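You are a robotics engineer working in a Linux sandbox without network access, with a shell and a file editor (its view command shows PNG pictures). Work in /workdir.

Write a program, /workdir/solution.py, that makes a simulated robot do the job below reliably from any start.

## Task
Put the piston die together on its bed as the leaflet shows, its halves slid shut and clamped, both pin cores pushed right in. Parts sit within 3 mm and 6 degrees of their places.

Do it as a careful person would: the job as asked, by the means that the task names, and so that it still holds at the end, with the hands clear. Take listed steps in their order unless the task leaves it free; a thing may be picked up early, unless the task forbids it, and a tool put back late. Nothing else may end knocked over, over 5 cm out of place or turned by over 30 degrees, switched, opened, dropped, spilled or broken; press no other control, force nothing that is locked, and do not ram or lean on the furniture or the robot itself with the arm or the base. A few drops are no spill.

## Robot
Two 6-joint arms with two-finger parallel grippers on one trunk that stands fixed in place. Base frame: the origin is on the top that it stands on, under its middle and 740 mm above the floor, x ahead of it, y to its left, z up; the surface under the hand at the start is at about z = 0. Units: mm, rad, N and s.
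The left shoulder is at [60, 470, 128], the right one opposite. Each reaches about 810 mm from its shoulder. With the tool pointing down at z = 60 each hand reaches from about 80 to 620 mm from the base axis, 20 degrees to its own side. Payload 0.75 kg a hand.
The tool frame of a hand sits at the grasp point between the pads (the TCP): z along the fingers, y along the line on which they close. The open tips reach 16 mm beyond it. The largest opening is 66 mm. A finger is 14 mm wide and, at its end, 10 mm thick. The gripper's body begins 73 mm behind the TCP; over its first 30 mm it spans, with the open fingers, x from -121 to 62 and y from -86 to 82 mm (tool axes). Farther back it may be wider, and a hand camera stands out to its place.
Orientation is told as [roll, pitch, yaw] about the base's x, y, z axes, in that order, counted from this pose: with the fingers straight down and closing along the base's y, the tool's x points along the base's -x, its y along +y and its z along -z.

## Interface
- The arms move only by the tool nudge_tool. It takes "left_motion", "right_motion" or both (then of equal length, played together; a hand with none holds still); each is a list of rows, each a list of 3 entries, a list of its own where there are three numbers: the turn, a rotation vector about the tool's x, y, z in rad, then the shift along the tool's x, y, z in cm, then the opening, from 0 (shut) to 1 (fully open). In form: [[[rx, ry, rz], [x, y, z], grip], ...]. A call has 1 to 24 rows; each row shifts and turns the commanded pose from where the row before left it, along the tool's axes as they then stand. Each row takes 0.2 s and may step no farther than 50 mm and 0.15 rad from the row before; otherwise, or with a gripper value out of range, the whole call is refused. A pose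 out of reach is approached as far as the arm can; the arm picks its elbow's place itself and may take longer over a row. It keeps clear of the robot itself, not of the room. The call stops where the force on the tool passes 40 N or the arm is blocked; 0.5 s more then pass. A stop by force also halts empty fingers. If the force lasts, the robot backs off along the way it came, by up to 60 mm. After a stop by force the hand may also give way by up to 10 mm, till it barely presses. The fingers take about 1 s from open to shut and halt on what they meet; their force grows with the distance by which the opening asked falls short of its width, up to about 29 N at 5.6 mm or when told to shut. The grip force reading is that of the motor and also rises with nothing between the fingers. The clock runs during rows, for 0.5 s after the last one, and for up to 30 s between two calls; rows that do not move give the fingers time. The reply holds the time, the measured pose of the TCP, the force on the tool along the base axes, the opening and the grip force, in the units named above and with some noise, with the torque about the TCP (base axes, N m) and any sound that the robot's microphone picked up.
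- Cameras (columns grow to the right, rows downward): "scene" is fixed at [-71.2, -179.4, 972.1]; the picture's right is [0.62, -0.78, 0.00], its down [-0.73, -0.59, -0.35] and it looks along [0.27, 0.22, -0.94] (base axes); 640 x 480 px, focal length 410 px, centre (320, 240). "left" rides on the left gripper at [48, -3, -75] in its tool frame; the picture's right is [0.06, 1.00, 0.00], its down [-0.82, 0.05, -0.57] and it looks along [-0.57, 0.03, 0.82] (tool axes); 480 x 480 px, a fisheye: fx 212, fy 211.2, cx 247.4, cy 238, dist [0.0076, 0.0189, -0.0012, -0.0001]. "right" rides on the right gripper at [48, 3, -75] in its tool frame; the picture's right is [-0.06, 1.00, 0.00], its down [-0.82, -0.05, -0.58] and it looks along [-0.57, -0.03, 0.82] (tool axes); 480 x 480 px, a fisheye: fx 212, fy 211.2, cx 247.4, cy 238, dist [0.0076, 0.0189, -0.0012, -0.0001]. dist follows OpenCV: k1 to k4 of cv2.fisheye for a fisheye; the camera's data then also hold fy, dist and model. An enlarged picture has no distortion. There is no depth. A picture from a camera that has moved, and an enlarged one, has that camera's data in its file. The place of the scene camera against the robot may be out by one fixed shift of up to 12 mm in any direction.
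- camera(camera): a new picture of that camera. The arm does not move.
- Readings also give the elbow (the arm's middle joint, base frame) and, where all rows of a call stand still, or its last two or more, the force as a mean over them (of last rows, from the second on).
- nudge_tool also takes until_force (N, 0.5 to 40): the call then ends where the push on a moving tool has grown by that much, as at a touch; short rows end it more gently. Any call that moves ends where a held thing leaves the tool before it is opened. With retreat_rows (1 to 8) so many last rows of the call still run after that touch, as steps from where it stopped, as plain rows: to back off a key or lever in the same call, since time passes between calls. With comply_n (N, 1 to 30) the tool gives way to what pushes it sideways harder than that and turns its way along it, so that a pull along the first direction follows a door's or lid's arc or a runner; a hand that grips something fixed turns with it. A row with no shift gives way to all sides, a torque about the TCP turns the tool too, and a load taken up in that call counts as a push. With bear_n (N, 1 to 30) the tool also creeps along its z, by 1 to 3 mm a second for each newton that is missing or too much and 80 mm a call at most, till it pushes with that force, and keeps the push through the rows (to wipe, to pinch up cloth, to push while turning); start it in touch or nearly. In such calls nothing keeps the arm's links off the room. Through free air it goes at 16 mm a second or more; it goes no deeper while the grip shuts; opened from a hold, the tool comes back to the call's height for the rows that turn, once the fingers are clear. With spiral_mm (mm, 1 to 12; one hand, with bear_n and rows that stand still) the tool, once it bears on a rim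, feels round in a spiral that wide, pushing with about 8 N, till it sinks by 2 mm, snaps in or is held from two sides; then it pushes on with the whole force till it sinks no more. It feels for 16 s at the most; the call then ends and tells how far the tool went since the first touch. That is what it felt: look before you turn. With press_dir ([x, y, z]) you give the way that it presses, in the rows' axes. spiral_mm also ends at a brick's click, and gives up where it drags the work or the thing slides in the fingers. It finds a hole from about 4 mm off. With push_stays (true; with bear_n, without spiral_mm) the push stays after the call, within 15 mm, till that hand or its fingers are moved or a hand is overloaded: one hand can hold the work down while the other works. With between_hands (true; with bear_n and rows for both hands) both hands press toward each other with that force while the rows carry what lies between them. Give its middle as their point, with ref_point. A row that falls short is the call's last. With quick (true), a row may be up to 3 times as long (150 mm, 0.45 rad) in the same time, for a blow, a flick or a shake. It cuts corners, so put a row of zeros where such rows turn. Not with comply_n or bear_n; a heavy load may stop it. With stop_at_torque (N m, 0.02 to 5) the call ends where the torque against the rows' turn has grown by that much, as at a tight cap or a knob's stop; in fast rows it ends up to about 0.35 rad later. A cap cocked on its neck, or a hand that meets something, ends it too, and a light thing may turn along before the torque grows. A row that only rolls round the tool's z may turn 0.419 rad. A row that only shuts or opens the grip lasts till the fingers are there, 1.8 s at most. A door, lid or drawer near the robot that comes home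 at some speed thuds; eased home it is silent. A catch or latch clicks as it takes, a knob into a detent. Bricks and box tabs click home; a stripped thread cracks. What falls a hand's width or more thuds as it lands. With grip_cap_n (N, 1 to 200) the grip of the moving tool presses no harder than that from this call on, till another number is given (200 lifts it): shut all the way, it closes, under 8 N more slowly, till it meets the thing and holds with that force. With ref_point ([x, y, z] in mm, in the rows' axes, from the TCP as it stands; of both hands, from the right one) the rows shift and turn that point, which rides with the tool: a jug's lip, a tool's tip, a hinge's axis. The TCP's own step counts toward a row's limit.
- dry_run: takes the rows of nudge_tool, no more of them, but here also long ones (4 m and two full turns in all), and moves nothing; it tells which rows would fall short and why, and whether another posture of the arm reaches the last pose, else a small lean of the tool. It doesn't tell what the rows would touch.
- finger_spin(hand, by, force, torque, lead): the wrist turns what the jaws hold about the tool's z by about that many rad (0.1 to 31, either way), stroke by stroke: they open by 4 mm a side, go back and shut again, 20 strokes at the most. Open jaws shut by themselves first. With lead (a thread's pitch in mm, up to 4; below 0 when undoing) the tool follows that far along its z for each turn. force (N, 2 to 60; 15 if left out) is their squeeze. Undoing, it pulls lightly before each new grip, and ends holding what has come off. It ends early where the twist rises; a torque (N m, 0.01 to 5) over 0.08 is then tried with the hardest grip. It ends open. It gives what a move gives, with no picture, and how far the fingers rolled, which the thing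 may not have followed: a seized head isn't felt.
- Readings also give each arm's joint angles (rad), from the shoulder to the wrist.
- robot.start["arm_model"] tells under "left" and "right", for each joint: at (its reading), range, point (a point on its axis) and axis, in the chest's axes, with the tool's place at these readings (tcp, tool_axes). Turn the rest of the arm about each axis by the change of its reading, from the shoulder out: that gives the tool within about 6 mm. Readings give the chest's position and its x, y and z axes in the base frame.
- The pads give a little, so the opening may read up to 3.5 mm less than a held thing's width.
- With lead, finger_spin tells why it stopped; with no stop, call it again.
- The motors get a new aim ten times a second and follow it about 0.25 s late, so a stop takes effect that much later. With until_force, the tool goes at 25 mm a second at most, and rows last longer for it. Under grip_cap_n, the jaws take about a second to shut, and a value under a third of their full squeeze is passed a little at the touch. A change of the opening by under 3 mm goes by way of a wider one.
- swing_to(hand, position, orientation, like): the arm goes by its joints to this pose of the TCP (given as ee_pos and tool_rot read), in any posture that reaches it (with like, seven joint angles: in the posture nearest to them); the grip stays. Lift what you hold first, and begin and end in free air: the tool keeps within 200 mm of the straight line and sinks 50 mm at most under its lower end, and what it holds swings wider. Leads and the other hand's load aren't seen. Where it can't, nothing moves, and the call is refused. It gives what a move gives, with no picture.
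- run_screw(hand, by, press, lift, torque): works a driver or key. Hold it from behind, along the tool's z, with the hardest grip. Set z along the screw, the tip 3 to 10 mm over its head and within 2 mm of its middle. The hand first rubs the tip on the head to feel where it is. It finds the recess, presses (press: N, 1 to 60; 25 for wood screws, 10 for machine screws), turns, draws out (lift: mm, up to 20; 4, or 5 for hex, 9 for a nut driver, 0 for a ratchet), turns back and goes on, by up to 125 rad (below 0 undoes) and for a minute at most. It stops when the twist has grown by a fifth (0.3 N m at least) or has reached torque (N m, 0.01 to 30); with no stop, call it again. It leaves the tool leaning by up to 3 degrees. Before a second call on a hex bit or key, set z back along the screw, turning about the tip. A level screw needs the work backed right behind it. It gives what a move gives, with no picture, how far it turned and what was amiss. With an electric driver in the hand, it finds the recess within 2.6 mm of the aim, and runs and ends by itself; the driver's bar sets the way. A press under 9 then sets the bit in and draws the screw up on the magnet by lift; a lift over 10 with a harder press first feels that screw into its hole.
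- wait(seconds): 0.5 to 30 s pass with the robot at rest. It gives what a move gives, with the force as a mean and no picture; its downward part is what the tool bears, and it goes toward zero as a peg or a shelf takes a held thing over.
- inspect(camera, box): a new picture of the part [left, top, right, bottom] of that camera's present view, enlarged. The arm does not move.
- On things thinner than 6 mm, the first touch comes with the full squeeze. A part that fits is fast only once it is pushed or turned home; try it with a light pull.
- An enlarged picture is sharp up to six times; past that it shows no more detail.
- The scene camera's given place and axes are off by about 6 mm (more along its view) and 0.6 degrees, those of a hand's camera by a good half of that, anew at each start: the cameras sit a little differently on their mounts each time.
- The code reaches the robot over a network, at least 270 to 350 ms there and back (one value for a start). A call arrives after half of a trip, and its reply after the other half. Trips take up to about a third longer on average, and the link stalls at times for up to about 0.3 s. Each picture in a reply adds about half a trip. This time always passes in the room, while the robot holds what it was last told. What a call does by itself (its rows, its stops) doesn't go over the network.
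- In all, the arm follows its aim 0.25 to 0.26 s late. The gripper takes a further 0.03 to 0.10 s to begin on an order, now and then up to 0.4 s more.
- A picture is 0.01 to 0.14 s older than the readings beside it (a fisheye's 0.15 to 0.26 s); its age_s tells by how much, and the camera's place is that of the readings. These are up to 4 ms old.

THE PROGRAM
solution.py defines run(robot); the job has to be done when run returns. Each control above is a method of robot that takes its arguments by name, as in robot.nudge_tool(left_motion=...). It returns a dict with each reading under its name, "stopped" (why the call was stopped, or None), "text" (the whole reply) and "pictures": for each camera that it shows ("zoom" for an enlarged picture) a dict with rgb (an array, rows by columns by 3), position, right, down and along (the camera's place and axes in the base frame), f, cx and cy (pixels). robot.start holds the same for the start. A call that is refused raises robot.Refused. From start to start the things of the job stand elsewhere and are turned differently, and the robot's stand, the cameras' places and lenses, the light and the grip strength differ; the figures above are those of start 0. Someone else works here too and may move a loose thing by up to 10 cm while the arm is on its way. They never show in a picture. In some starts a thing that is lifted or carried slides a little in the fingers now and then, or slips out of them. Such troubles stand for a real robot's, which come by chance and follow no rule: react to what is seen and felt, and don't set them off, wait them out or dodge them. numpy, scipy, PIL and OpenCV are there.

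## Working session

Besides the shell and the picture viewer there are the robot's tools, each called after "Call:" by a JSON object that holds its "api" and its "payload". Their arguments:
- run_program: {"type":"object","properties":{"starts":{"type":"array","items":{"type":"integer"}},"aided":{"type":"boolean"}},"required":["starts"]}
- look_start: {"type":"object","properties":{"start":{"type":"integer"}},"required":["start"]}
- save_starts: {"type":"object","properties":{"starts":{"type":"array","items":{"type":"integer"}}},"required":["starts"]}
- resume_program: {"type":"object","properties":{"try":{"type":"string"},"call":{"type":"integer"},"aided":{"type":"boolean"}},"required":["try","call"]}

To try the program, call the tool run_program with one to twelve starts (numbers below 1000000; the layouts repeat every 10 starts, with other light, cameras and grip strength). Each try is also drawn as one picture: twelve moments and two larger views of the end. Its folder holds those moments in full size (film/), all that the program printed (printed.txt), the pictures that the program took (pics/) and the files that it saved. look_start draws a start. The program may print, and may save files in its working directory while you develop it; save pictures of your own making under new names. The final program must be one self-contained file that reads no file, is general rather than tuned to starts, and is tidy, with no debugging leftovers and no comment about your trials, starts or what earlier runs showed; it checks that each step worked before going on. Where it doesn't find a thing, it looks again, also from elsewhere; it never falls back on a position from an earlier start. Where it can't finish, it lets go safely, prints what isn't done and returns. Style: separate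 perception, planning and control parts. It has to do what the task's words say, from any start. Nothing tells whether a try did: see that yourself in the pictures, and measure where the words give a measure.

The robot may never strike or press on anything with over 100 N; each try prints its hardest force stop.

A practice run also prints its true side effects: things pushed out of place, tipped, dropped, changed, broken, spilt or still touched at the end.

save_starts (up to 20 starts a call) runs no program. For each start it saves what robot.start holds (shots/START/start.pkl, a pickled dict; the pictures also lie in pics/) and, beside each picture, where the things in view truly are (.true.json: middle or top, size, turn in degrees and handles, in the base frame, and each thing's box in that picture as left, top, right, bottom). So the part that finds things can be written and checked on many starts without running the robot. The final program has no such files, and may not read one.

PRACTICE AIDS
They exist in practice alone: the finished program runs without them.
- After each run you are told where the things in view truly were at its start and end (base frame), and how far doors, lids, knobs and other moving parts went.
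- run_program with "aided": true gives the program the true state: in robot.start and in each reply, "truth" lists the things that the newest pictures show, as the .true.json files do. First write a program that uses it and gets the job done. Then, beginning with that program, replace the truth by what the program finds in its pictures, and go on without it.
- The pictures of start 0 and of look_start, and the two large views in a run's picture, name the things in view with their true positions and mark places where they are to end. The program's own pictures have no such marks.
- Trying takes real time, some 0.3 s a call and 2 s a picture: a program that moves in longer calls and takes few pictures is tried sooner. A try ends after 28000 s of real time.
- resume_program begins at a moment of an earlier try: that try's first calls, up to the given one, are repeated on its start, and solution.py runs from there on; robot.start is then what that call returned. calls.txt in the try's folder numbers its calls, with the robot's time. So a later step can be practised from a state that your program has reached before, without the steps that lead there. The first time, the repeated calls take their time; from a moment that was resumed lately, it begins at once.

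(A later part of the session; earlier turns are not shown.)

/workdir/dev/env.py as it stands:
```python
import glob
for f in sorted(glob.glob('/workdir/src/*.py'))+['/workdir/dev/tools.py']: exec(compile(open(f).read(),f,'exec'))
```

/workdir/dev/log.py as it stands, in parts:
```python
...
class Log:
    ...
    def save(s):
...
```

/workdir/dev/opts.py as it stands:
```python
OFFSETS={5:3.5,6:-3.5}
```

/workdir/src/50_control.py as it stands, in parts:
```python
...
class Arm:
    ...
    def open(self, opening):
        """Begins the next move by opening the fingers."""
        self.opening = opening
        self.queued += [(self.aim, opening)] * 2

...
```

```bash
cd /workdir; cat src/20_models.py; cat src/25_kin.py
```

```text
# =============================================================================================
# Models: the shapes of the die's parts, of their racks and of the gripper (mm)
# =============================================================================================

TABLE, DARK, STEEL, BRASS, IRON, CREAM, RUST, RED, BLUE, PINK, CLAY, WHITE, BLACK = range(13)

BED_TOP, DISC_TOP, HALF_HEIGHT = 21.7, 26.7, 47.8
LYING = about_x(-90)


def bolts(xs, ys, low, high):
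    return [face for x in xs for y in ys
            for face in turned([(5.0, low), (5.0, high)], STEEL, count=12, x=x, y=y)]


def sockets(apart, top, bottom):
    sizes = (13.05, 5.15), (9.9, 4.35, 0, apart), (9.9, 4.35, 0, -apart)
    return [[(oblong(*size), top), (oblong(*size), bottom)] for size in sizes]


def bed_faces():
    """The origin lies on the table under the die's axis; the halves slide along y."""
    return (prism(rectangle(-115, 90, -98.05, 98.05), 0, 10, DARK)
            + prism(rectangle(-90, 64.05, -98.05, 98.05), 10, BED_TOP, DARK)
            + prism(rectangle(-77.45, -69.65, -96.1, 96.1), BED_TOP, 29.85, BRASS)
            + prism(rectangle(44, 51.55, -96.1, 96.1), BED_TOP, 29.85, BRASS)
            + prism(circle(23.5, count=28), BED_TOP, DISC_TOP, STEEL,
                    sockets(12.75, DISC_TOP, BED_TOP + 0.5))
            + bolts((-104.1, 79.3), (-87.3, 87.3), 10, 11))


def rack_faces(plate, bolt, block=None, holes=()):
    faces = prism(oblong(*plate), 0, 2.2, DARK) + bolts((-bolt[0], bolt[0]), (-bolt[1], bolt[1]), 2.2, 3.9)
    return faces + (prism(oblong(*block[:2]), 2.2, block[2], DARK, holes) if block else [])


def band(radius, y0, y1, count=4):
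    """The outline of a disc's slice between two chords."""
    a0, a1 = np.degrees(np.arcsin([y0 / radius, y1 / radius]))
    return np.r_[arc(radius, a0, a1, count), arc(radius, 180 - a1, 180 - a0, count)]


def tenon(half_x, half_y, y=0.0):
    shaft = oblong(half_x, half_y, 0, y)
    return solid([(oblong(half_x - 1.6, half_y - 1.6, 0, y), -15), (shaft, -12.3), (shaft, 0)], STEEL)


def side_core_faces():
    """The origin lies on the die's axis, level with the shoulder above the tenon."""
    body, top = band(19, 6.25, 17.3, 5), band(16.6, 6.25, 15.5, 5)
    return solid([(body, 0), (body, 27.6), (top, 31.3)], CREAM) + tenon(9.4, 3.9, 12.75)


def wedge_faces():
    body, top = band(19.1, -5.9, 5.9, 3), band(16.75, -5.9, 5.9, 3)
    return solid([(body, 0), (body, 27.8), (top, 31.2)], RUST) + tenon(12.6, 4.7)


def half_faces():
    """The left half. The origin lies at its foot on the die's axis, with y out of the joint."""
    def outline(bore, sprue):
        return np.r_[[[40, 0], [40, 36.05], [-12, 36.05], [-30.15, 16.9], [-66.2, 16.9], [-66.2, 0]],
                     arc(sprue, 180, 0, 9, -50), arc(bore, 180, 0, 13)]

    dowel_hole = [(circle(5.35, 29, 26, 14), z) for z in (HALF_HEIGHT, 39.0)]
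    faces = prism(outline(24.1, 4.9), 0, 38.2, IRON) + solid(
        [(outline(26.65, 12.4), 38.2), (outline(26.65, 12.4), HALF_HEIGHT - 0.8),
         (outline(26.7, 13.7), HALF_HEIGHT)], IRON, [dowel_hole])
    for x0, x1 in ((-88.2, -66.2), (40, 62.2)):
        tab, top = rectangle(x0, x1, 0, 8), rectangle(x0, x1, 0, 6)
        faces += solid([(tab, 26.2), (tab, 44), (top, 45.95)], IRON)
    boss = turned([(11.4, 36.1), (11.4, 44)], IRON, [(8, 44), (8, 37)], 20)
    return faces + moved(boss, Pose([0, 0, 20.3], LYING))


def clamp_faces():
    faces = prism(oblong(7.95, 14.9), 18.8, 32.9, RED)
    foot, leg = rectangle(-7.95, 7.95, 10.6, 14.9), rectangle(-7.95, 7.95, 8.4, 14.9)
    for yaw in (0, 180):
        faces += moved(solid([(foot, 0), (leg, 3.8), (leg, 18.8)], RED), placed(yaw=yaw))
    return faces


def pin_faces():
    """The origin lies where the shank leaves the head, with z toward the head."""
    return (turned([(4.6, -25.8), (5.7, -24.7), (5.7, 0)], STEEL, count=20)
            + turned([(10.8, 0.3), (10.8, 17), (10, 17.8)], BRASS))


def crown_faces():
    outline = np.r_[arc(31.05, 92, 268, 15), arc(10.3, -92, 0, 6, 29, -26), arc(10.3, 0, 92, 6, 29, 26)]
    holes = [[(circle(6.0, 29, y, 14), z) for z in (9.6, 0)] for y in (-26, 26)]
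    return prism(outline, 0, 9.6, BLUE, holes) + turned(
        [(18.9, 9.6), (18.9, 23.7)], BLUE,
        [(14.4, 23.7), (13.7, 22.4), (13.7, 9.8), (8.4, 9.8), (8.4, 9.65)], 28)


def finger_faces(heel=-1.0, length=16.0):
    """In the tool's axes, with y counted from half of the opening."""
    root = np.array([[-24.8, 6.63], [20.3, 6.63], [19.9, 31.8], [-19.9, 31.8]])
    return solid([(root, length - 61), (rectangle(heel, 9.0, -0.3, 0.6), length)], BLACK)


def leaflet_faces():
    """The origin lies at the middle of the card's foot; it leans away along x."""
    return moved(prism(rectangle(0, 2, -210, 210), 0, 304, CREAM), Pose(R=about_y(28)))


FINGER = Mesh(finger_faces())
KNUCKLE = Mesh(prism(rectangle(-28, 27, 7, 50), -85, -42, BLACK))
PALM = Mesh(prism(rectangle(-121, 8, -86, 86), -103, -71, BLACK))
FINGERTIPS = np.array([3.5, 0.0, 17.7])
PAD = FINGERTIPS - [0.0, 0.0, 2.5]
FULL_GAP = 66.0

SHAPES = {
    "leaflet": leaflet_faces(),
    "bed": bed_faces(),
    "core rack": rack_faces((32.1, 75.25), (24.1, 67.3), (17.85, 75.25, 19.5), sockets(52.1, 19.5, 11)),
    "pin rack": rack_faces((26.3, 32.4), (19.1, 25.1)),
    "dowel rack": rack_faces((52.4, 18.4), (44.2, 10.15), (37.1, 13.2, 13.4)),
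    "side core": side_core_faces(),
    "wedge core": wedge_faces(),
    "left half": half_faces(),
    "right half": moved(half_faces(), MIRROR),
    "clamp": clamp_faces(),
    "pin core": pin_faces(),
    "dowel": turned([(3.8, 0), (4.95, 1.2), (4.95, 28.3), (3.9, 29.6)], STEEL, count=20),
    "ring insert": turned([(25.9, 0), (25.9, 9.9)], BLACK, [(21.3, 9.9), (21.3, 0)], 32),
    "foam filter": turned([(11.8, 0), (11.8, 16.7)], PINK),
    "crown die": crown_faces(),
    "pouring cup": turned([(16.1, 0), (16.1, 18), (20.7, 32), (21.2, 39.8)], CLAY,
                          [(17.95, 39.8), (12, 2)], 28),
    "feeder sleeve": turned([(13.05, 0), (13.05, 35.4)], WHITE, [(8, 35.4), (8, 0)], 28),
}

# What each rack holds, and where.
SEATS = {
    "core rack": [("side core", placed(0, 39.35, 19.7)), ("side core", placed(0, -39.35, 19.7, 180)),
                  ("wedge core", placed(0, 0, 19.7))],
    "pin rack": [("pin core", Pose([0, 4, 14.8], LYING))],
    "dowel rack": [("dowel", placed(-24, 0, 3.8)), ("dowel", placed(24, 0, 3.8))],
}

# Each material's lightness, redness and yellowness against the table's, and how much they vary.
COLOURS = {
    TABLE: ((-0.08, 0.0, 0.0), (0.3, 0.05, 0.07)),
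    DARK: ((-0.6, -0.10, -0.32), (0.5, 0.05, 0.07)),
    STEEL: ((0.05, -0.11, -0.28), (0.5, 0.06, 0.08)),
    BRASS: ((-0.1, 0.05, 0.32), (0.6, 0.12, 0.18)),
    IRON: ((-0.6, -0.05, -0.20), (0.6, 0.05, 0.08)),
    CREAM: ((0.15, -0.07, -0.18), (0.45, 0.08, 0.06)),
    RUST: ((-0.4, 0.34, 0.03), (0.5, 0.09, 0.09)),
    RED: ((-0.45, 0.67, -0.15), (0.6, 0.22, 0.14)),
    BLUE: ((-0.6, -0.18, -0.45), (0.7, 0.06, 0.07)),
    PINK: ((0.0, 0.19, -0.22), (0.5, 0.07, 0.08)),
    CLAY: ((-0.65, 0.22, 0.15), (0.7, 0.10, 0.11)),
    WHITE: ((0.15, -0.09, -0.22), (0.4, 0.06, 0.07)),
    BLACK: ((-0.8, -0.06, -0.22), (0.35, 0.05, 0.10)),
}

# How many times a thing repeats itself in a turn about its z (0: it is round).
REPEATS = {"wedge core": 2, "clamp": 2, "dowel rack": 2, "core rack": 2, "pin core": 0, "dowel": 0,
           "ring insert": 0, "foam filter": 0, "pouring cup": 0, "feeder sleeve": 0}

# The other ways up in which a part may lie, and the parts with like ends.
ON_ITS_SIDE, ON_ITS_HEAD = about_y(90), about_x(180)
HALF_TOPPLED = [LYING @ about_x(-17.5) @ about_z(-19.5), LYING, ON_ITS_HEAD, LYING.T]
TOPPLED = {"side core": [LYING, LYING.T], "wedge core": [LYING], "clamp": [ON_ITS_SIDE, LYING, ON_ITS_HEAD],
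           "left half": HALF_TOPPLED, "right half": [MIRROR.R @ R @ MIRROR.R for R in HALF_TOPPLED],
           "pin core": [ON_ITS_SIDE, ON_ITS_HEAD], "dowel": [ON_ITS_SIDE], "foam filter": [ON_ITS_SIDE],
           "pouring cup": [about_y(81.8), ON_ITS_HEAD], "feeder sleeve": [ON_ITS_SIDE]}
REVERSIBLE = ("dowel", "foam filter", "feeder sleeve")

# How a part may be let go of on an edge, and the way up that it then comes to rest.
ROLLS = {"side core": [(LYING.T @ about_z(edge), LYING.T @ about_z(180)) for edge in (-96, 96)]}


class Kind:
    """A sort of thing: its mesh, and points all over it as it looks when it is sought."""

    def __init__(self, name):
        self.name, self.mesh, self.repeats = name, Mesh(SHAPES[name]), REPEATS.get(name, 1)
        self.spacing = max(1.6, self.mesh.radius / 38)
        self.points, self.materials = self.mesh.surface(self.spacing)
        held = [face for part, seat in SEATS.get(name, []) for face in moved(SHAPES[part], seat)]
        self.whole = Mesh(SHAPES[name] + held) if held else self.mesh
        self.looks = self.whole.surface(self.spacing) if held else (self.points, self.materials)
        self.rests = [np.eye(3)] * (name != "pin core") + TOPPLED.get(name, [])

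    def resting(self, R, spot):
        """The pose of the thing, turned by R, with its middle over a spot of some floor."""
        return Pose(spot - np.r_[(R @ self.whole.centre)[:2], (self.whole.points @ R[2]).min()], R)


KINDS = {name: Kind(name) for name in SHAPES}
# =============================================================================================
# Models: the arms
# =============================================================================================

POINTING_DOWN = np.diag([-1.0, 1.0, -1.0])


def read_tool(readings, hand):
    turned_by = Rotation.from_euler("xyz", readings[hand + "_tool_rot"]).as_matrix()
    return Pose(readings[hand + "_ee_pos"], turned_by @ POINTING_DOWN)


def read_camera(data):
    return Pose(data["position"], square(np.array([data["right"], data["down"], data["along"]]).T))


class Linkage:
    """An arm's six moving joints, in the base frame."""

    def __init__(self, start, hand):
        model = start["arm_model"][hand]
        chest = Pose(start["chest position"], square(np.array(start["chest axes"]).T))
        self.moving = [i for i, (low, high) in enumerate(model["range"]) if high > low]
        self.home, self.range, points, axes = (
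            np.array(model[key], float)[self.moving] for key in ("at", "range", "point", "axis"))
        self.points, self.axes = chest(points), unit(axes @ chest.R.T)
        self.tool = chest @ Pose(model["tcp"], square(np.array(model["tool_axes"]).T))

    def forward(self, angles):
        """The tool's pose, and the step it makes for a turn of each joint."""
        R, t, points, axes = np.eye(3), np.zeros(3), [], []
        for point, axis, own in zip(self.points, self.axes,
                                    turn(self.axes * (angles - self.home)[:, None])):
            points.append(R @ point + t)
            axes.append(R @ axis)
            R, t = R @ own, R @ (point - own @ point) + t
        tool = Pose(t, R) @ self.tool
        return tool, np.c_[np.cross(axes, tool.t - points), axes].T

    def inverse(self, pose, near):
        """The joint angles next to `near` that give the pose, or come nearest to it."""
        angles, weights = np.array(near, float), np.r_[1, 1, 1, 200, 200, 200]
        for _ in range(40):
            tool, jacobian = self.forward(angles)
            miss, jacobian = pose.minus(tool) * weights, jacobian * weights[:, None]
            if np.abs(miss).max() < 0.005:
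                break
            step = np.linalg.solve(jacobian.T @ jacobian + 4 * np.eye(6), jacobian.T @ miss)
            angles += step * min(1.0, 0.4 / np.abs(step).max())
        return angles


class Calibration:
    """Where an arm's tool and camera truly are for its readings. A Kalman filter follows the
    offsets of the joints, of the tool and of the base, and a rest that passes as the arm moves."""

    PASSING = np.r_[[0.7] * 3, [0.005] * 3]

    def __init__(self, start, hand):
        self.linkage = Linkage(start, hand)
        self.mount = read_tool(start, hand).inverse @ read_camera(start["pictures"][hand])
        self.fingers, self.anchored = Pose(), False
        self.state = np.zeros(24)
        self.covariance = np.diag(np.r_[0.02, 0.02, 0.02, 0.05, 0.05, 0.06, [4.0] * 3, [0.02] * 3,
                                        8.0, 8.0, 3.0, [0.005] * 3, self.PASSING] ** 2)

    def _flange(self, angles):
        joints, tool, base, passing = self.state.reshape(4, 6)
        bare, jacobian = self.linkage.forward(angles + joints)
        return (Pose().stepped(base) @ bare @ Pose().stepped(tool)).stepped(passing), jacobian

    def tool(self, angles):
        return self._flange(angles)[0] @ self.fingers

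    def angles_for(self, pose, near):
        joints, tool, base, passing = self.state.reshape(4, 6)
        bare = (Pose().stepped(base).inverse @ (pose @ self.fingers.inverse).stepped(-passing)
                @ Pose().stepped(tool).inverse)
        return self.linkage.inverse(bare, near + joints) - joints

    @property
    def base(self):
        return Pose().stepped(self.state[12:18])

    @property
    def camera_in_tool(self):
        return self.fingers.inverse @ self.mount

    def _camera(self, angles):
        flange, jacobian = self._flange(angles)
        camera = flange @ self.mount
        slopes = np.c_[jacobian, np.kron(np.eye(2), flange.R), lever(flange.t), np.eye(6)]
        return camera, lever(camera.t - flange.t) @ slopes

    def camera(self, angles):
        pose, slopes = self._camera(angles)
        placement = Placement(pose)
        placement.information = np.linalg.inv(slopes @ self.covariance @ slopes.T)
        return placement

    def learn(self, angles, camera):
        """Takes in a camera's placement that was fitted from this filter's own forecast."""
        _, slopes = self._camera(angles)
        forecast = slopes @ self.covariance @ slopes.T
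        gain = self.covariance @ slopes.T @ np.linalg.inv(forecast)
        for _ in range(3):
            self.state += gain @ camera.pose.minus(self._camera(angles)[0])
        self.covariance += gain @ (camera.covariance - forecast) @ gain.T

    def loosen_base(self, angles):
        """Allows for the bench's frame being taken from a first sight of the bed."""
        if not self.anchored:
            self.covariance[12:18, 12:18] += np.diag([10.0, 10.0, 0.0, 0.0, 0.0, 0.04]) ** 2
        self.anchored = True
        return self.camera(angles).information

    def travel(self, distance):
        kept = np.r_[np.ones(18), np.full(6, 0.85 * math.exp(-distance / 150))]
        drift = np.r_[np.full(6, 0.001 * distance / 300), np.zeros(12)]
        self.state *= kept
        self.covariance = (self.covariance * np.outer(kept, kept)
                           + np.diag(np.r_[drift ** 2, (1 - kept[18:] ** 2) * self.PASSING ** 2]))
```

```bash
cd /workdir; cat tmp/ring.sh; cat tmp/q.sh; cat tmp/sub.py; cat dev/trace.py dev/log.py
```

```text
for r in "$@"; do for d in /workdir/runs/${r}_*; do awk '/^== /{n=$2} n==9' $d/trace.txt | sed 's/  */ /g; s/\[ /[/g' | awk -v d=${d##*start} '/ feed /{f=$3} /pressed/{gsub(/[][]/,""); o=o sprintf(" P%.1f/%.0f",$5,$8)} /judge/{gsub(/[][]/,""); if(!j) o=o" J"$2; j=1} /done/{gsub(/[][]/,""); o=o sprintf(" D%.1f",$5); j=0} END{if(o) printf "%s %.1f%s | ",d,f,o}'; done; echo; done
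#!/bin/bash
# q.sh run start first last : short trace
awk -v a=$3 -v b=$4 '/^== /{n=$2} n>=a&&n<=b' /workdir/runs/$1_start$2/trace.txt | grep -v '^    judge\| line \| feed \| held \|at grasp\|glimpsed' | uniq -c | sed 's/^ *1 //; s/  */ /g' | cut -c1-130
def sub(f,a,b,n=1):
    f='/workdir/'+f; s=open(f).read(); assert a in s,(f,a); open(f,'w').write(s.replace(a,b,n))
def cut(f,a,b,new):
    f='/workdir/'+f; s=open(f).read(); i=s.index(a); j=s.index(b,i) if b else len(s); open(f,'w').write(s[:i]+new+s[j:])


# ---- development tail: trace, checkpoints, overlays
import os as _os, time as _time, traceback as _tb
np.set_printoptions(precision=2,suppress=True,linewidth=170)
RESUME=None; STOP=99; OVERLAYS=False; SKIP=(); GO_ON=False; DROPS=(); OFFSETS={}
if _os.path.exists('/workdir/dev/opts.py'): exec(open('/workdir/dev/opts.py').read())
_G=globals(); _L=None
def _calls(): return _L.base+len(_L.items)-1
def _note(self,*w): print(f'  [{_calls()}]',*[f'{x:.2f}' if isinstance(x,float) else np.array(x) if isinstance(x,tuple) else x for x in w],flush=True)
Hand.note=_note
def _overlay(ps,im):
    hit=((ps.trust>0.1)&(np.abs(ps.misses())<1.5)).any(1) if len(ps) else []
    for u,h in zip(ps.pixels(),hit):
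        x,y=np.rint(u).astype(int); im[max(y,0):y+1+(not h),max(x,0):x+1]=(0,255,0) if h else (255,0,255)
_S={}
def _m(p): return (p.t,p.R)
def _dump(eye,view):
    a=eye.arm; tool=view.camera.pose@eye.calibration.camera_in_tool.inverse
    _S[_calls()]=dict(i=len(_L.items)-1,hand=a.hand,cam=_m(view.camera.pose),tool=_m(tool),gap=a.gap,things=[(eye.bench.things.index(t),t.name,_m(t.pose),t.fitted) for t in eye.bench.known()],held=a.held and (a.held.name,_m(tool@a.hold)))
    if not OVERLAYS: return
    im=(255*(view.picture.rgb/255.)**.7).astype(np.uint8); a=eye.arm; cam=Placement(view.camera.pose); tool=cam.pose@eye.calibration.camera_in_tool.inverse
    b=[Body(t.kind.mesh,Placement(t.pose)) for t in eye.bench.known()]+gripper_bodies(Placement(tool),Pose(),a.gap,True)
    if a.held: b.append(Body(a.held.kind.mesh,Placement(tool@a.hold)))
    if eye.bench.known(): _overlay(fit([(view.picture,cam,b)],(3,),5)[0],im)
    cv2.putText(im,str(_calls()),(4,16),0,.5,(255,255,0),1); cv2.imwrite(f'ov_{_calls():04d}.png',im[...,::-1])
_look=Eye.look; _see=Eye.see_held
def _look2(self,focus=None):
    v=_look(self,focus)
    if v is None: print(f'  [{_calls()}] look failed')
    _dump(self,self.last)
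    return v
def _see2(self,view,*a):
    old=self.arm.hold; anchor=self.arm.gripped; _see(self,view,*a); ok=self.arm.hold is not old; d=(self.arm.hold@Pose(old.inverse(PAD))).minus(Pose(PAD,old.R))
    if not ok or np.linalg.norm(d[:3])>.5 or np.linalg.norm(d[3:])>.02: print(f'  [{_calls()}] held',ok,'slip' if anchor is not self.arm.gripped else '',d[:3],np.degrees(d[3:]),self.arm.gap)
    _dump(self,view); return ok
Eye.look=_look2; Eye.see_held=_see2
_judge=judge
def judge(*a,**k):
    r=_judge(*a,**k)
    if len(a)>4: print('    judge',np.array(r))
    return r
import sys as _sys, random as _random
_rng=_random.SystemRandom(); _out=_sys.stdout; _drops={}; _sum=[]
_travel=Hand.travel
def _travel2(self,pose,opening=None):
    arm=self.arm
    if arm.held and self.leaving and _drops.get(_L.tag):
        _drops[_L.tag]-=1; poses=self.leaving+self.route(self.leaving[-1],pose); self.leaving=[]; k=_rng.randint(5,max(5,len(poses)-5))
        arm.follow(poses[:k]); print(f'  [{_calls()}] DROP',arm.held.name,arm.pose(arm.hold(arm.held.kind.mesh.centre))); arm.follow(poses[k:k+2],opening=FULL_GAP if self.grasp.width>40 else self.grasp.width+20); arm.shut(200); self.follow([arm.pose])
    return _travel(self,pose,opening)
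Hand.travel=_travel2
_complete=Job.complete
def _complete2(self,seat):
    n=self.seats.index(seat); t=_L.now()
    if n in SKIP: return True
    print(f'== {n} {seat.label} at call {_calls()} t={t:.0f} wall={_time.time()-_w0:.0f} cpu={_time.process_time():.0f}',flush=True); _L.tag=seat.label; d=n in DROPS; _drops[seat.label]=int(d)
    local=seat.local; seat.local=local.shifted([OFFSETS.get(n,0),0,0]); ok=_complete(self,seat); seat.local=local
    if d or not ok or _L.now()-t>110: _sum.append(f"{n}{'d'*d}:{'ok' if ok else 'FAIL'}{_L.now()-t:.0f}")
    if not ok and GO_ON and n!=13:
        for t in [t for t in self.named(seat.name) if not t.fitted and t.fallen][:1]:
            t.fitted=True; t.name='stray'
            if t.pose is None: self.bench.things.remove(t)
        return True
    return ok
Job.complete=_complete2
_settle=Job.settle
def _settle2(self,seat):
    if seat.label not in self.occupants: return True
    print(f'== 16 last {seat.label} at call {_calls()} t={_L.now():.0f}',flush=True); return _settle(self,seat)
Job.settle=_settle2
_run=run
def run(robot):
    global _L,_w0
    _L=robot=Log(robot); robot.base=0; _w0=_time.time(); _sys.stdout=open('trace.txt','w'); print('drops',DROPS)
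    try: _run(robot)
    except Exception: _tb.print_exc(file=_sys.stdout); _sum.append(_tb.format_exc()[-300:])
    finally:
        print('end',_L.now(),_time.time()-_w0,_L.wall,flush=True); _sys.stdout=_out; print(*_sum); robot.save(); _pickle.dump(_S,open('states.pkl','wb'))


import pickle as _pickle
class Log:
    def __init__(s,robot): s.robot=robot; s.items=[('start',{},robot.start)]; s.start=robot.start; s.Refused=robot.Refused; s.tag=''; s.wall={}
    def __getattr__(s,name):
        def f(**k):
            import time; t=time.time(); r=getattr(s.robot,name)(**k); s.wall[name]=round(s.wall.get(name,0)+time.time()-t,1); r['tag']=s.tag; s.items.append((name,k,r))
            x=r.get('text','')
            if name!='dry_run' and (r.get('stopped') or 'out of reach' in x or 'would meet' in x or r.get('sound')): print(f'  [{len(s.items)-1}] !!',r.get('stopped'),r.get('sound'),' | '.join(l for l in x.split('\n') if ':' not in l[:24] or 'reach' in l or 'meet' in l)[:300])
            return r
        return f
    def now(s): return [r['t'] for _,_,r in s.items if 't' in r][-1]
    def save(s):
        pics={}; items=[]
        for i,(n,k,r) in enumerate(s.items):
            r=dict(r)
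            if r.get('pictures'):
                pics[i]={c:cv2.imencode('.png',p['rgb'])[1] for c,p in r['pictures'].items()}; r['pictures']={c:{**p,'rgb':None} for c,p in r['pictures'].items()}
            items.append((n,k,r))
        _pickle.dump(items,open('log.pkl','wb')); keys=list(pics)
        for j in range(0,len(keys),60): _pickle.dump({i:pics[i] for i in keys[j:j+60]},open(f'logpics{j//60}.pkl','wb'))
np.set_printoptions(precision=2,suppress=True,linewidth=170)
```

```bash
cd /workdir; bash tmp/ring.sh 031 034 041 042; for s in 164; do awk '/^== /{n=$2} n==9' runs/042_start$s/trace.txt | sed 's/  */ /g'; done; for s in 154 144; do awk '/^== /{n=$2} n==9' runs/041_start$s/trace.txt | sed 's/  */ /g'; done
```

```text
50 5.6 P0.8/9 J0.86 D1.4 | 51 5.5 P0.3/4 J0.84 D0.5 | 52 4.6 P0.3/10 J0.83 D-0.3 | 53 5.4 P-0.1/11 J0.81 D0.9 | 54 7.0 P-5.1/18 P-4.4/19 J0.8 D1.6 | 55 6.8 P0.6/1 J0.88 D1.1 | 56 7.2 P-0.4/8 J0.74 D1.6 | 57 6.8 P-0.6/4 J0.83 D0.3 | 58 6.4 P-2.1/0 P0.0/4 J0.87 D-0.4 | 59 4.3 P0.2/4 J0.84 D0.3 | 60 6.6 P0.7/10 J0.9 D1.8 | 67 7.0 P-0.1/3 J0.85 D1.6 | 
80 5.2 P-0.4/10 J0.79 D1.5 | 81 6.5 P-0.2/5 J0.84 D0.5 | 82 4.7 P0.5/12 J0.81 D1.3 | 83 8.3 P0.0/13 J0.84 D0.2 | 84 5.7 P-4.4/14 P-3.9/17 J0.61 D-0.1 | 85 4.8 P-0.2/6 J0.91 D-1.7 | 86 0.0 D0.0 | 87 4.8 P-0.4/6 J0.86 D0.1 | 88 5.0 P-0.3/4 J0.85 D-0.1 | 89 5.8 P0.2/-1 J0.85 D1.5 | 90 5.5 P0.5/10 J0.78 D0.3 | 91 6.6 P0.4/10 J0.75 D0.6 | 
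144 6.1 P-0.2/8 J0.77 D0.6 | 145 6.8 P0.7/3 J0.92 D1.8 | 146 5.8 P0.2/12 J0.75 D0.0 | 147 8.6 P-3.1/1 P-0.3/4 J0.48 D2.5 P-1.1/1 P-0.4/5 J0.52 D2.8 P-0.2/2 J0.85 D0.7 | 148 6.8 P-2.5/1 P-0.8/4 J0.78 D-0.0 | 149 4.1 P0.8/3 J0.84 D-0.1 | 150 5.9 P-0.0/12 J0.79 D-0.1 | 151 7.1 P-0.0/6 J0.83 D-0.1 | 152 6.0 P0.2/9 J0.84 D1.4 | 153 5.7 P0.3/8 J0.88 D1.2 | 154 5.8 P-3.8/15 P-3.3/21 J0.76 D1.3 | 98 6.8 P-1.4/2 P0.2/6 J0.81 D0.2 | 
155 6.3 P0.8/1 J0.84 D-0.3 | 156 6.1 P0.4/5 J0.85 D0.6 | 158 5.9 P-0.9/1 J0.89 D0.3 | 159 4.0 P0.7/1 J0.89 D-0.4 | 160 6.2 P0.5/10 J0.87 D0.7 | 161 5.8 P-0.8/9 J0.88 D1.5 | 162 5.5 P0.8/9 J0.87 D-0.1 | 163 6.9 P0.6/11 J0.84 D0.2 | 164 7.2 P-5.3/16 P-4.5/19 J0.63 D1.2 | 
== 9 ring insert at call 230 t=514 wall=593 cpu=79
 [237] glimpsed ring insert [ 43.68 332.03 -0. ] 0.02 -0.60
 [237] found ring insert [ 43.68 332.03 -0. ] 0.02 -0.60
 [238] grasp left 14.15 51.80 0.02 0.00 ring insert
 [243] at grasp [-2.38 0.23 -0.56]
 [244] at grasp [-0.22 0.1 0.34]
 [246] look failed
 [246] held True [0.59 0.28 0.17] [ 0.35 0.71 -1.03] 50.8
 [250] held True slip [-1.26 -0.2 -0.69] [-1.03 -6.01 -0.23] 50.5
 [252] held True [-0.58 -0.14 1.31] [-0.6 -3.04 -0.13] 50.5
 [252] line 5.18 [-0.17 -0.84 0. ] 3.70
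 [254] held True [ 0.38 0.17 -0.96] [0.3 2.2 0.11] 50.5
 [254] line 5.89 [ 1.55 -0.47 0. ] 2.06
 [256] line 4.24 [ 0.6 -0.4 0. ] 2.21
 [258] held True [-0.07 0.02 0.18] [-0.15 -1.28 -0.07] 50.5
 [258] line 3.38 [ 0.49 -0.18 0. ] 1.48
 [259] feed 11.09 [-0.48 -0.21 0. ] [ 0.9 -5.6 4.1]
 [260] feed 7.19 [0.01 0.49 0. ] [-1.5 5.1 0.7]
 [264] pressed [ 0.46 1.64 -5.34] [-1.4 1.8 16. ]
 [265] pressed [ 0.52 2.09 -4.54] [-2.4 4.7 19.3]
 [266] !! stopped in row 4 (left hand): the held thing left the tool; the commanded pose is now the measured one None left joints allow a turn about the tool's z of: [1.92, -4.014] | stopped in row 4 (left hand): the held thing left the tool; the commanded pose is now the measured one
 judge [0.63 0.45]
 judge [0.64 0.45]
 judge [0.64 0.46]
 judge [0.5 0.49]
 [268] done [-0.67 -0.43 1.22] 1.21
== 9 ring insert at call 240 t=526 wall=739 cpu=79
 [242] grasp left 13.76 51.80 0.07 0.00 ring insert
 [248] at grasp [-0.26 0.29 0.04]
 [250] look failed
 [250] held True [-0.14 0.27 0.56] [ 1.22 0.44 -0.93] 50.6
 [254] held True slip [-1.48 0.09 1.22] [ -1.57 -17.98 -1.15] 50.6
 [256] line 7.54 [ 0.2 -1.32 0. ] 0.39
 [258] held True [-0.21 -0.24 -0.09] [-1.84 0.98 -0.61] 50.6
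 [258] line 6.01 [ 0.22 -1.11 0. ] 2.51
 [260] held True [ 0.63 0.2 -0.13] [ 1.32 -2.68 0.61] 50.6
 [260] line 4.01 [-0.12 -0.06 0. ] 2.49
 [262] held True [-0.1 0.06 -0.02] [0.25 1.35 0.1 ] 50.6
 [262] line 3.30 [-0.36 -0.95 -0. ] 1.03
 [264] held True [-0.49 -0.21 0.02] [-0.87 1.15 -0.35] 50.6
 [264] line 1.45 [-0.14 -0.49 -0. ] 2.54
 [266] held True [0.32 0.17 0.04] [ 1.36 -1.82 0.36] 50.6
 [266] line 0.39 [ 0.65 -0.68 0. ] 2.42
 [267] feed 7.90 [-0.11 -0.43 0. ] [ 3. -7.8 -0.1]
 [268] feed 5.77 [ 0.38 -0.31 0. ] [-2.1 6.2 3.3]
 [272] pressed [-1.65 0.06 -3.76] [-0.3 2.6 15.3]
 [273] pressed [-1.76 0.26 -3.3 ] [-0.4 3.7 21.4]
 judge [0.76 0.64]
 [276] done [ 0.29 -1.01 1.28] 1.18
== 9 ring insert at call 224 t=477 wall=702 cpu=80
 [227] grasp left 14.43 51.80 0.05 0.00 ring insert
 [233] at grasp [-0.59 0.45 -0.75]
 [235] look failed
 [235] held True [0.06 0.26 0.47] [ 0.75 -0.18 -0.06] 50.7
 [236] !! stopped in row 14 (left hand): the held thing left the tool; the commanded pose is now the measured one None left joints allow a turn about the tool's z of: [3.142, -2.967] | stopped in row 14 (left hand): the held thing left the tool; the commanded pose is now the measured one
ring insert: the ring insert slipped out of the fingers
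 [240] glimpsed ring insert [ 35.88 283.01 -0.01] 0.00 -0.26
 [244] look failed
 [244] found ring insert [ 36.07 282.27 -0.52] 1.44 -0.21
 [245] grasp left 11.35 51.80 1.44 0.00 ring insert
 [250] at grasp [ 0.43 -0.35 0.44]
 [252] look failed
 [256] held True [ 0.03 0.14 -0.37] [-1.06 -0.96 0.09] 50.8
 [258] line 3.56 [0.93 1.07 0. ] 0.19
 [260] line 3.47 [0.3 0.57 0. ] 0.24
 [261] feed 7.95 [ 0.68 -0.52 0. ] [0.3 0.1 4. ]
 [262] feed 6.14 [ 0.37 -0.78 0. ] [0.8 2. 5. ]
 [266] pressed [-1.48 0.95 -0.17] [0.5 0. 7.5]
 judge [0.77 0.57]
 [269] done [ 0.34 -0.09 0.6 ] 1.19
```

```bash
cd /workdir; cat src/30_vision.py | sed -n 1,297p
```

```text
# =============================================================================================
# Perception: fitting models to the edges in pictures
# =============================================================================================

class Placement:
    """A pose to be estimated, with what was believed of it before: a mean and its information."""

    def __init__(self, pose, spread=None, axes=None):
        self.pose = self.prior = pose
        self.information = None if spread is None else information_of(spread, axes)
        self.covariance = None


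def information_of(spread, axes=None):
    """Information of spreads along and about three axes (mm, degrees)."""
    spread = np.r_[spread[:3], np.radians(spread[3:])]
    frame = np.kron(np.eye(2), np.eye(3) if axes is None else axes)
    return frame @ np.diag(spread ** -2.0) @ frame.T


class Body:
    """A mesh at a placement. One that isn't matched only hides what lies behind it."""

    def __init__(self, mesh, placement, matched=True, offset=None):
        self.mesh, self.placement, self.matched = mesh, placement, matched
        self.offset = offset or Pose()

    @property
    def pose(self):
        return self.placement.pose @ self.offset


class Picture:
    """One camera picture with its lens. Points are given in the camera's own axes."""

    def __init__(self, data, table=None, wide=True):
        self.rgb = data["rgb"]
        self.size = np.array(self.rgb.shape[1::-1])
        self.focal = np.array([data["f"], data.get("fy", data["f"])], float)
        self.centre = np.array([data["cx"], data["cy"]], float) - 0.5
        self.distortion = data["dist"] if data.get("model") == "fisheye" else None
        self.logs = np.log(cv2.GaussianBlur(self.rgb.astype(np.float32), (0, 0), 0.7) + 12.0)
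        red, green, blue = self.logs.transpose(2, 0, 1)
        self.colours = np.dstack([self.logs.mean(2), red - green, green - blue])
        self.clipped_red = np.float32(0.1) * (red > math.log(258))
        self.table = self._table_colour(table) if wide else table

    def _table_colour(self, before):
        """The table's colour in this camera: at first, that of the brighter half of what lies ahead."""
        if before is None:
            ahead = self.colours[40:200, 110:370].reshape(-1, 3)
            before = np.median(ahead[ahead[:, 0] >= np.median(ahead[:, 0])], 0)
        wooden = (np.abs(self.colours - before) < [0.7, 0.12, 0.13]).all(2)
        return np.median(self.colours[wooden], 0) if wooden.sum() > 2000 else before

    def without_dark(self):
        """A copy in which all that is much darker than the table looks alike."""
        flat = copy.copy(self)
        flat.logs = np.dstack([np.clip(self.colours[..., 0] - self.table[0], -0.6, -0.25) * 3] * 3)
        return flat

    def _bent(self, angle):
        return angle * (1 + sum(k * angle ** (2 * i + 2) for i, k in enumerate(self.distortion)))

    def project(self, points):
        if self.distortion is None:
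            return self.centre + self.focal * points[..., :2] / np.maximum(points[..., 2:], 1e-3)
        radius = np.linalg.norm(points[..., :2], axis=-1, keepdims=True) + 1e-9
        angle = np.arctan2(radius, points[..., 2:])
        return self.centre + self.focal * self._bent(angle) * points[..., :2] / radius

    def rays(self, pixels):
        flat = (np.asarray(pixels, float) - self.centre) / self.focal
        if self.distortion is None:
            return unit(np.c_[flat, np.ones(len(flat))])
        radius = np.linalg.norm(flat, axis=1, keepdims=True) + 1e-9
        angles = np.linspace(0, 1.8, 400)
        angle = np.interp(radius, self._bent(angles), angles)
        return np.c_[np.sin(angle) * flat / radius, np.cos(angle)]

    def shows(self, pixels, margin=3):
        inside = ((pixels > margin) & (pixels < self.size - 1 - margin)).all(-1)
        if self.distortion is not None:
            inside &= np.linalg.norm(pixels - self.centre, axis=-1) < 240 - margin
        return inside

    def sample(self, image, pixels):
        grid = pixels.astype(np.float32)
        return cv2.remap(image, grid[..., 0], grid[..., 1], cv2.INTER_LINEAR,
                         borderMode=cv2.BORDER_REPLICATE)

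    def likeness(self, pixels, material):
        """How much the colour at a grid of pixels is like the material's, from 0 to 1."""
        middle, spread = COLOURS[material]
        miss = self.sample(self.colours, pixels) - self.table - middle
        miss[..., 1] += np.clip(-miss[..., 1], 0, self.sample(self.clipped_red, pixels))
        return (1 / (1 + ((miss / spread) ** 2).sum(-1) ** 2 / 4)).astype(np.float32)


def cast(bodies, eye, rays):
    """What each ray meets first: its distance, the body's number, the normal and the material."""
    depth, owner = np.full(len(rays), 1e5), np.full(len(rays), -1)
    normal, material = np.zeros((len(rays), 3)), np.zeros(len(rays), int)
    for number, body in enumerate(bodies):
        pose = body.pose
        distance, face = body.mesh.cast(pose.inverse(eye), rays @ pose.R)
        closer = distance < depth
        depth[closer], owner[closer] = distance[closer], number
        normal[closer] = body.mesh.normals[face[closer]] @ pose.R.T
        material[closer] = body.mesh.materials[face[closer]]
    return depth, owner, normal, material


class EdgePoints:
    """Points along those edges of the bodies that should show in a picture."""

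    def __init__(self, picture, camera, bodies, spacing=6.0):
        self.picture, self.camera, self.bodies = picture, camera, bodies
        found = [self._candidates(number, body, spacing)
                 for number, body in enumerate(bodies) if body.matched]
        self.owner, self.edge, self.fraction, self.local, self.tangent = (
            np.concatenate(column) for column in zip(*found))
        self.materials = np.zeros((len(self.owner), 2), int)
        self.normal = np.zeros((len(self.owner), 2))
        seen = self.in_camera()
        self.keep(picture.shows(picture.project(seen)) & (seen[:, 2] > 5))
        self._keep_visible()

    def __len__(self):
        return len(self.owner)

    def _candidates(self, number, body, spacing):
        mesh, to_camera = body.mesh, self.camera.pose.inverse @ body.pose
        eye = to_camera.inverse.t
        facing = (mesh.normals @ eye > mesh.offsets)[mesh.edge_faces]
        edges = np.flatnonzero((facing[:, 0] != facing[:, 1]) | (mesh.sharp & facing.all(1)))
        start, end = (mesh.points[mesh.edges[edges, k]] for k in range(2))
        pixels = np.linalg.norm(unit(end - eye) - unit(start - eye), axis=1) * self.picture.focal[0]
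        counts = np.diff(np.r_[0, np.floor(np.cumsum(pixels / spacing) + 0.5)]).astype(int)
        which = np.repeat(np.arange(len(edges)), counts)
        rank = np.arange(len(which)) - np.repeat(np.cumsum(counts) - counts, counts)
        fraction = (rank + 0.5) / counts[which]
        span = (end - start)[which]
        return (np.full(len(which), number), edges[which], fraction,
                start[which] + fraction[:, None] * span, unit(span))

    def keep(self, mask):
        for name in ("owner", "edge", "fraction", "local", "tangent", "materials", "normal"):
            setattr(self, name, getattr(self, name)[mask])

    def in_world(self, along=0.0):
        points = self.local + along * self.tangent
        for number in np.unique(self.owner):
            points[self.owner == number] = self.bodies[number].pose(points[self.owner == number])
        return points

    def in_camera(self, along=0.0):
        return self.camera.pose.inverse(self.in_world(along))

    def pixels(self):
        return self.picture.project(self.in_camera())

    def _keep_visible(self):
        """Looks just beside each point on both sides, and keeps it where the two differ."""
        pose, count = self.camera.pose, len(self)
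        seen = self.in_camera()
        pixels, distance = self.picture.project(seen), np.linalg.norm(seen, axis=1)
        along = unit(self.picture.project(self.in_camera(0.05)) - pixels)
        self.normal = along[:, ::-1] * [1, -1]
        beside = np.concatenate([pixels - 0.7 * self.normal, pixels + 0.7 * self.normal])
        rays = self.picture.rays(beside) @ pose.R.T
        rays, depth, owner, normal, material = (value.reshape(2, count, *value.shape[1:])
                                                for value in (rays, *cast(self.bodies, pose.t, rays)))
        slack = 0.4 + 2.0 * distance / self.picture.focal[0]
        off_face = np.abs(((pose(seen) - pose.t - rays * depth[..., None]) * normal).sum(2))
        own = owner == self.owner
        unhidden = ((depth > distance - slack) | (off_face < np.where(own, 0.8, 0.05))).all(0) & own.any(0)
        differs = ((material[0] != material[1]) | ((normal[0] * normal[1]).sum(1) < 0.87)
                   | (np.abs(depth[0] - depth[1]) > 2 * slack + 1.5))
        self.materials = material.T
        self.keep(unhidden & differs)

    def profiles(self, reach):
        """At each pixel up to `reach` across each point: the strength of the picture's edges,
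        whether one runs the right way there, and the brightness."""
        pixels, steps = self.pixels(), np.arange(-reach - 2, reach + 3)
        line = pixels[:, None] + steps[None, :, None] * self.normal[:, None]
        along = self.normal[:, None, ::-1] * [1, -1]
        rows = [self.picture.sample(self.picture.logs, line + k * along) for k in (-1.5, 0, 1.5)]
        colour = sum(rows) / 3
        change = colour[:, 2:] - colour[:, :-2]
        light = change.mean(2)
        strength = np.sqrt(light ** 2 + 3.0 * ((change - light[..., None]) ** 2).sum(2))
        lengthwise = np.abs(rows[2] - rows[0]).mean(2)[:, 1:-1]
        aligned = (strength > 0.9 * lengthwise) & self.picture.shows(line[:, 1:-1], 1)
        return strength, aligned, np.exp(colour).mean(2)

    def search(self, reach, hypotheses=3):
        """Notes the picture's best edges across each point, and how much each is to be trusted."""
        strength, aligned, brightness = self.profiles(reach)
        middle = strength[:, 1:-1]
        peak = (middle > strength[:, :-2]) & (middle >= strength[:, 2:]) & aligned[:, 1:-1]
        trust = np.where(peak, np.clip((middle - 0.025) / (middle + 0.08), 0, 1), 0)
        steepness = np.log((strength + 1e-4) * (brightness[:, 2:] + brightness[:, :-2]))
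        before, middle, after = steepness[:, :-2], steepness[:, 1:-1], steepness[:, 2:]
        place = np.arange(-reach, reach + 1) + np.clip(
            0.5 * (before - after) / np.minimum(before - 2 * middle + after, -0.1), -1.3, 1.3)
        rank = trust * np.exp(-0.5 * (np.arange(-reach, reach + 1) / reach) ** 2)
        best = np.argsort(-rank, axis=1)[:, :hypotheses]
        self.trust = np.take_along_axis(trust, best, 1)
        self.found = (np.where(self.trust > 0, np.take_along_axis(place, best, 1), 0)
                      + (self.pixels() * self.normal).sum(1)[:, None])

    def misses(self):
        return self.found - (self.pixels() * self.normal).sum(1)[:, None]

    def pull(self, blur):
        """Each point's weight and its way to the edges that it may belong to, in pixels."""
        miss = self.misses()
        share = self.trust * np.exp(-0.5 * (miss / blur) ** 2)
        total = share.sum(1)
        return total / (total + 0.15), (share * miss).sum(1) / (total + 1e-9)

    def slopes(self):
        """For each free placement, how its six steps move each point across its edge."""
        seen, world, pose = self.in_camera(), self.in_world(), self.camera.pose
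        here = self.picture.project(seen)
        slope = np.stack([((self.picture.project(seen + 0.01 * axis) - here) * self.normal).sum(1)
                          for axis in np.eye(3)], 1) * 100 @ pose.R.T
        result = {}
        if self.camera.information is not None:
            result[self.camera] = -np.c_[slope, np.cross(world - pose.t, slope)]
        for number in np.unique(self.owner):
            placement = self.bodies[number].placement
            if placement.information is not None:
                own = (self.owner == number)[:, None]
                rows = own * np.c_[slope, np.cross(world - placement.pose.t, slope)]
                result[placement] = result.get(placement, 0) + rows
        return result

    def support(self, body=None, within=1.3):
        """How many of a body's points lie on an edge of the picture, and how many were sought."""
        own = np.ones(len(self), bool) if body is None else self.owner == self.bodies.index(body)
        hit = ((self.trust > 0.1) & (np.abs(self.misses()) < within)).any(1)
        return int((hit & own).sum()), int(own.sum())


def adjust(point_sets, blurs):
    """Moves all free placements till the points lie on the edges found, ever more narrowly."""
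    for blur in blurs:
        terms = [(points.slopes(), *points.pull(blur)) for points in point_sets if len(points)]
        free = list({placement: None for slopes, _, _ in terms for placement in slopes})
        if not free:
            return
        slots = {placement: slice(6 * i, 6 * i + 6) for i, placement in enumerate(free)}
        matrix, vector = np.zeros((6 * len(free),) * 2), np.zeros(6 * len(free))
        for slopes, weight, way in terms:
            rows = np.zeros((len(way), len(vector)))
            for placement, block in slopes.items():
                rows[:, slots[placement]] = block
            weight = weight / (1.5 * max(blur, 1.0)) ** 2
            matrix += rows.T @ (rows * weight[:, None])
            vector += rows.T @ (weight * way)
        for placement, slot in slots.items():
            matrix[slot, slot] += placement.information
            vector[slot] += placement.information @ placement.prior.minus(placement.pose)
        covariance = np.linalg.inv(matrix)
        step = covariance @ vector
        for placement, slot in slots.items():
            placement.pose = placement.pose.stepped(step[slot])
            placement.covariance = covariance[slot, slot]


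def fit(views, reaches=(10, 4), spacing=6.0):
    """Fits the free placements to views (picture, camera, bodies); gives their edge points."""
    for reach in reaches:
        point_sets = [EdgePoints(picture, camera, bodies, spacing)
                      for picture, camera, bodies in views]
        for points in point_sets:
            if len(points):
                points.search(int(reach))
            else:
                points.trust = points.found = np.zeros((0, 1))
        adjust(point_sets, np.geomspace(reach / 2, max(0.8, reach / 8), 6))
    return point_sets


def best_shift(points, reach):
    """The shift in the picture, up to `reach` pixels, that lays the most points on edges."""
    strength, aligned, _ = points.profiles(int(reach * 1.5))
    score = (strength / (strength + 0.15) * aligned).astype(np.float32)
    score = cv2.GaussianBlur(cv2.dilate(score, np.ones((1, 3))), (7, 1), 1.5)
    score -= cv2.blur(score, (21, 1))
    steps = np.arange(-reach, reach + 1, max(1, reach // 20))
    shifts = np.stack(np.meshgrid(steps, steps), -1).reshape(-1, 2)
    column = np.rint(points.normal @ shifts.T).astype(int) + score.shape[1] // 2
    return shifts[np.argmax(np.take_along_axis(score, column, 1).sum(0))]
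```

```bash
cd /workdir; cat tmp/raw.py; cat tmp/v.py; OMP_NUM_THREADS=1 python tmp/v.py 042:164 258 263 268; cp tmp/m.png tmp/a.png; OMP_NUM_THREADS=1 python tmp/v.py 041:154 266 271 276; python -c "
from PIL import Image
a=Image.open('/workdir/tmp/a.png');b=Image.open('/workdir/tmp/m.png');print(a.size,b.size)
m=Image.new('RGB',(max(a.width,b.width),a.height+b.height));m.paste(a,(0,0));m.paste(b,(0,a.height));m.save('/workdir/tmp/m.png')"
```

```text
# raw.py RUN start:call ... : plain pictures
import sys; exec(open('/workdir/dev/env.py').read())
ims=[]; Rs={}
for a in sys.argv[2:]:
    s,c=a.split(':'); R=Rs.setdefault(s,None) or Run(int(sys.argv[1]),s); Rs[s]=R; c=min(R.states,key=lambda k:abs(k-int(c)))
    im=np.ascontiguousarray(cv2.resize(gam(R.picture(c).rgb,.8),(480,480))); cv2.putText(im,f'{s}:{c}',(4,16),0,.5,(255,255,0),1); ims.append(im)
n=3 if len(ims)>4 else 2
while len(ims)%n: ims.append(ims[0]*0)
cv2.imwrite('/workdir/tmp/m.png',np.vstack([np.hstack(ims[i:i+n]) for i in range(0,len(ims),n)])[...,::-1])
# v.py RUN[:start] calls... : raw + dotted overlay, enlarged 
import sys; exec(open('/workdir/dev/env.py').read())
a=sys.argv[1].split(':'); R=Run(int(a[0]),*(a[1:])); ims=[]
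for c in sys.argv[2:]:
    c,*cr=map(int,c.split(',')); x,y,s=cr or (0,0,480)
    c=min(R.states,key=lambda k:abs(k-c)); v=R.view(c)
    for b in v[2]: b.placement.information=None
    v[1].information=None
    ps=fit([v],(3,),7)[0]; k=640/s
    im=cv2.resize(gam(v[0].rgb,.65)[y:y+s,x:x+s],(640,640),interpolation=cv2.INTER_CUBIC)
    for u in ps.pixels(): cv2.circle(im,tuple(np.rint((u+.5-[x,y])*k-.5).astype(int).tolist()),1,(0,255,0),-1)
    cv2.putText(im,str(c),(4,16),0,.5,(255,255,0),1); ims.append(im)
n=min(len(ims),2 if len(ims)<=4 else 3)
while len(ims)%n: ims.append(ims[0]*0)
cv2.imwrite('/workdir/tmp/m.png',cv2.resize(np.vstack([np.hstack(ims[i:i+n]) for i in range(0,len(ims),n)]),None,fx=.8,fy=.8,interpolation=cv2.INTER_AREA)[...,::-1])
(1024, 1024) (1024, 1024)
```

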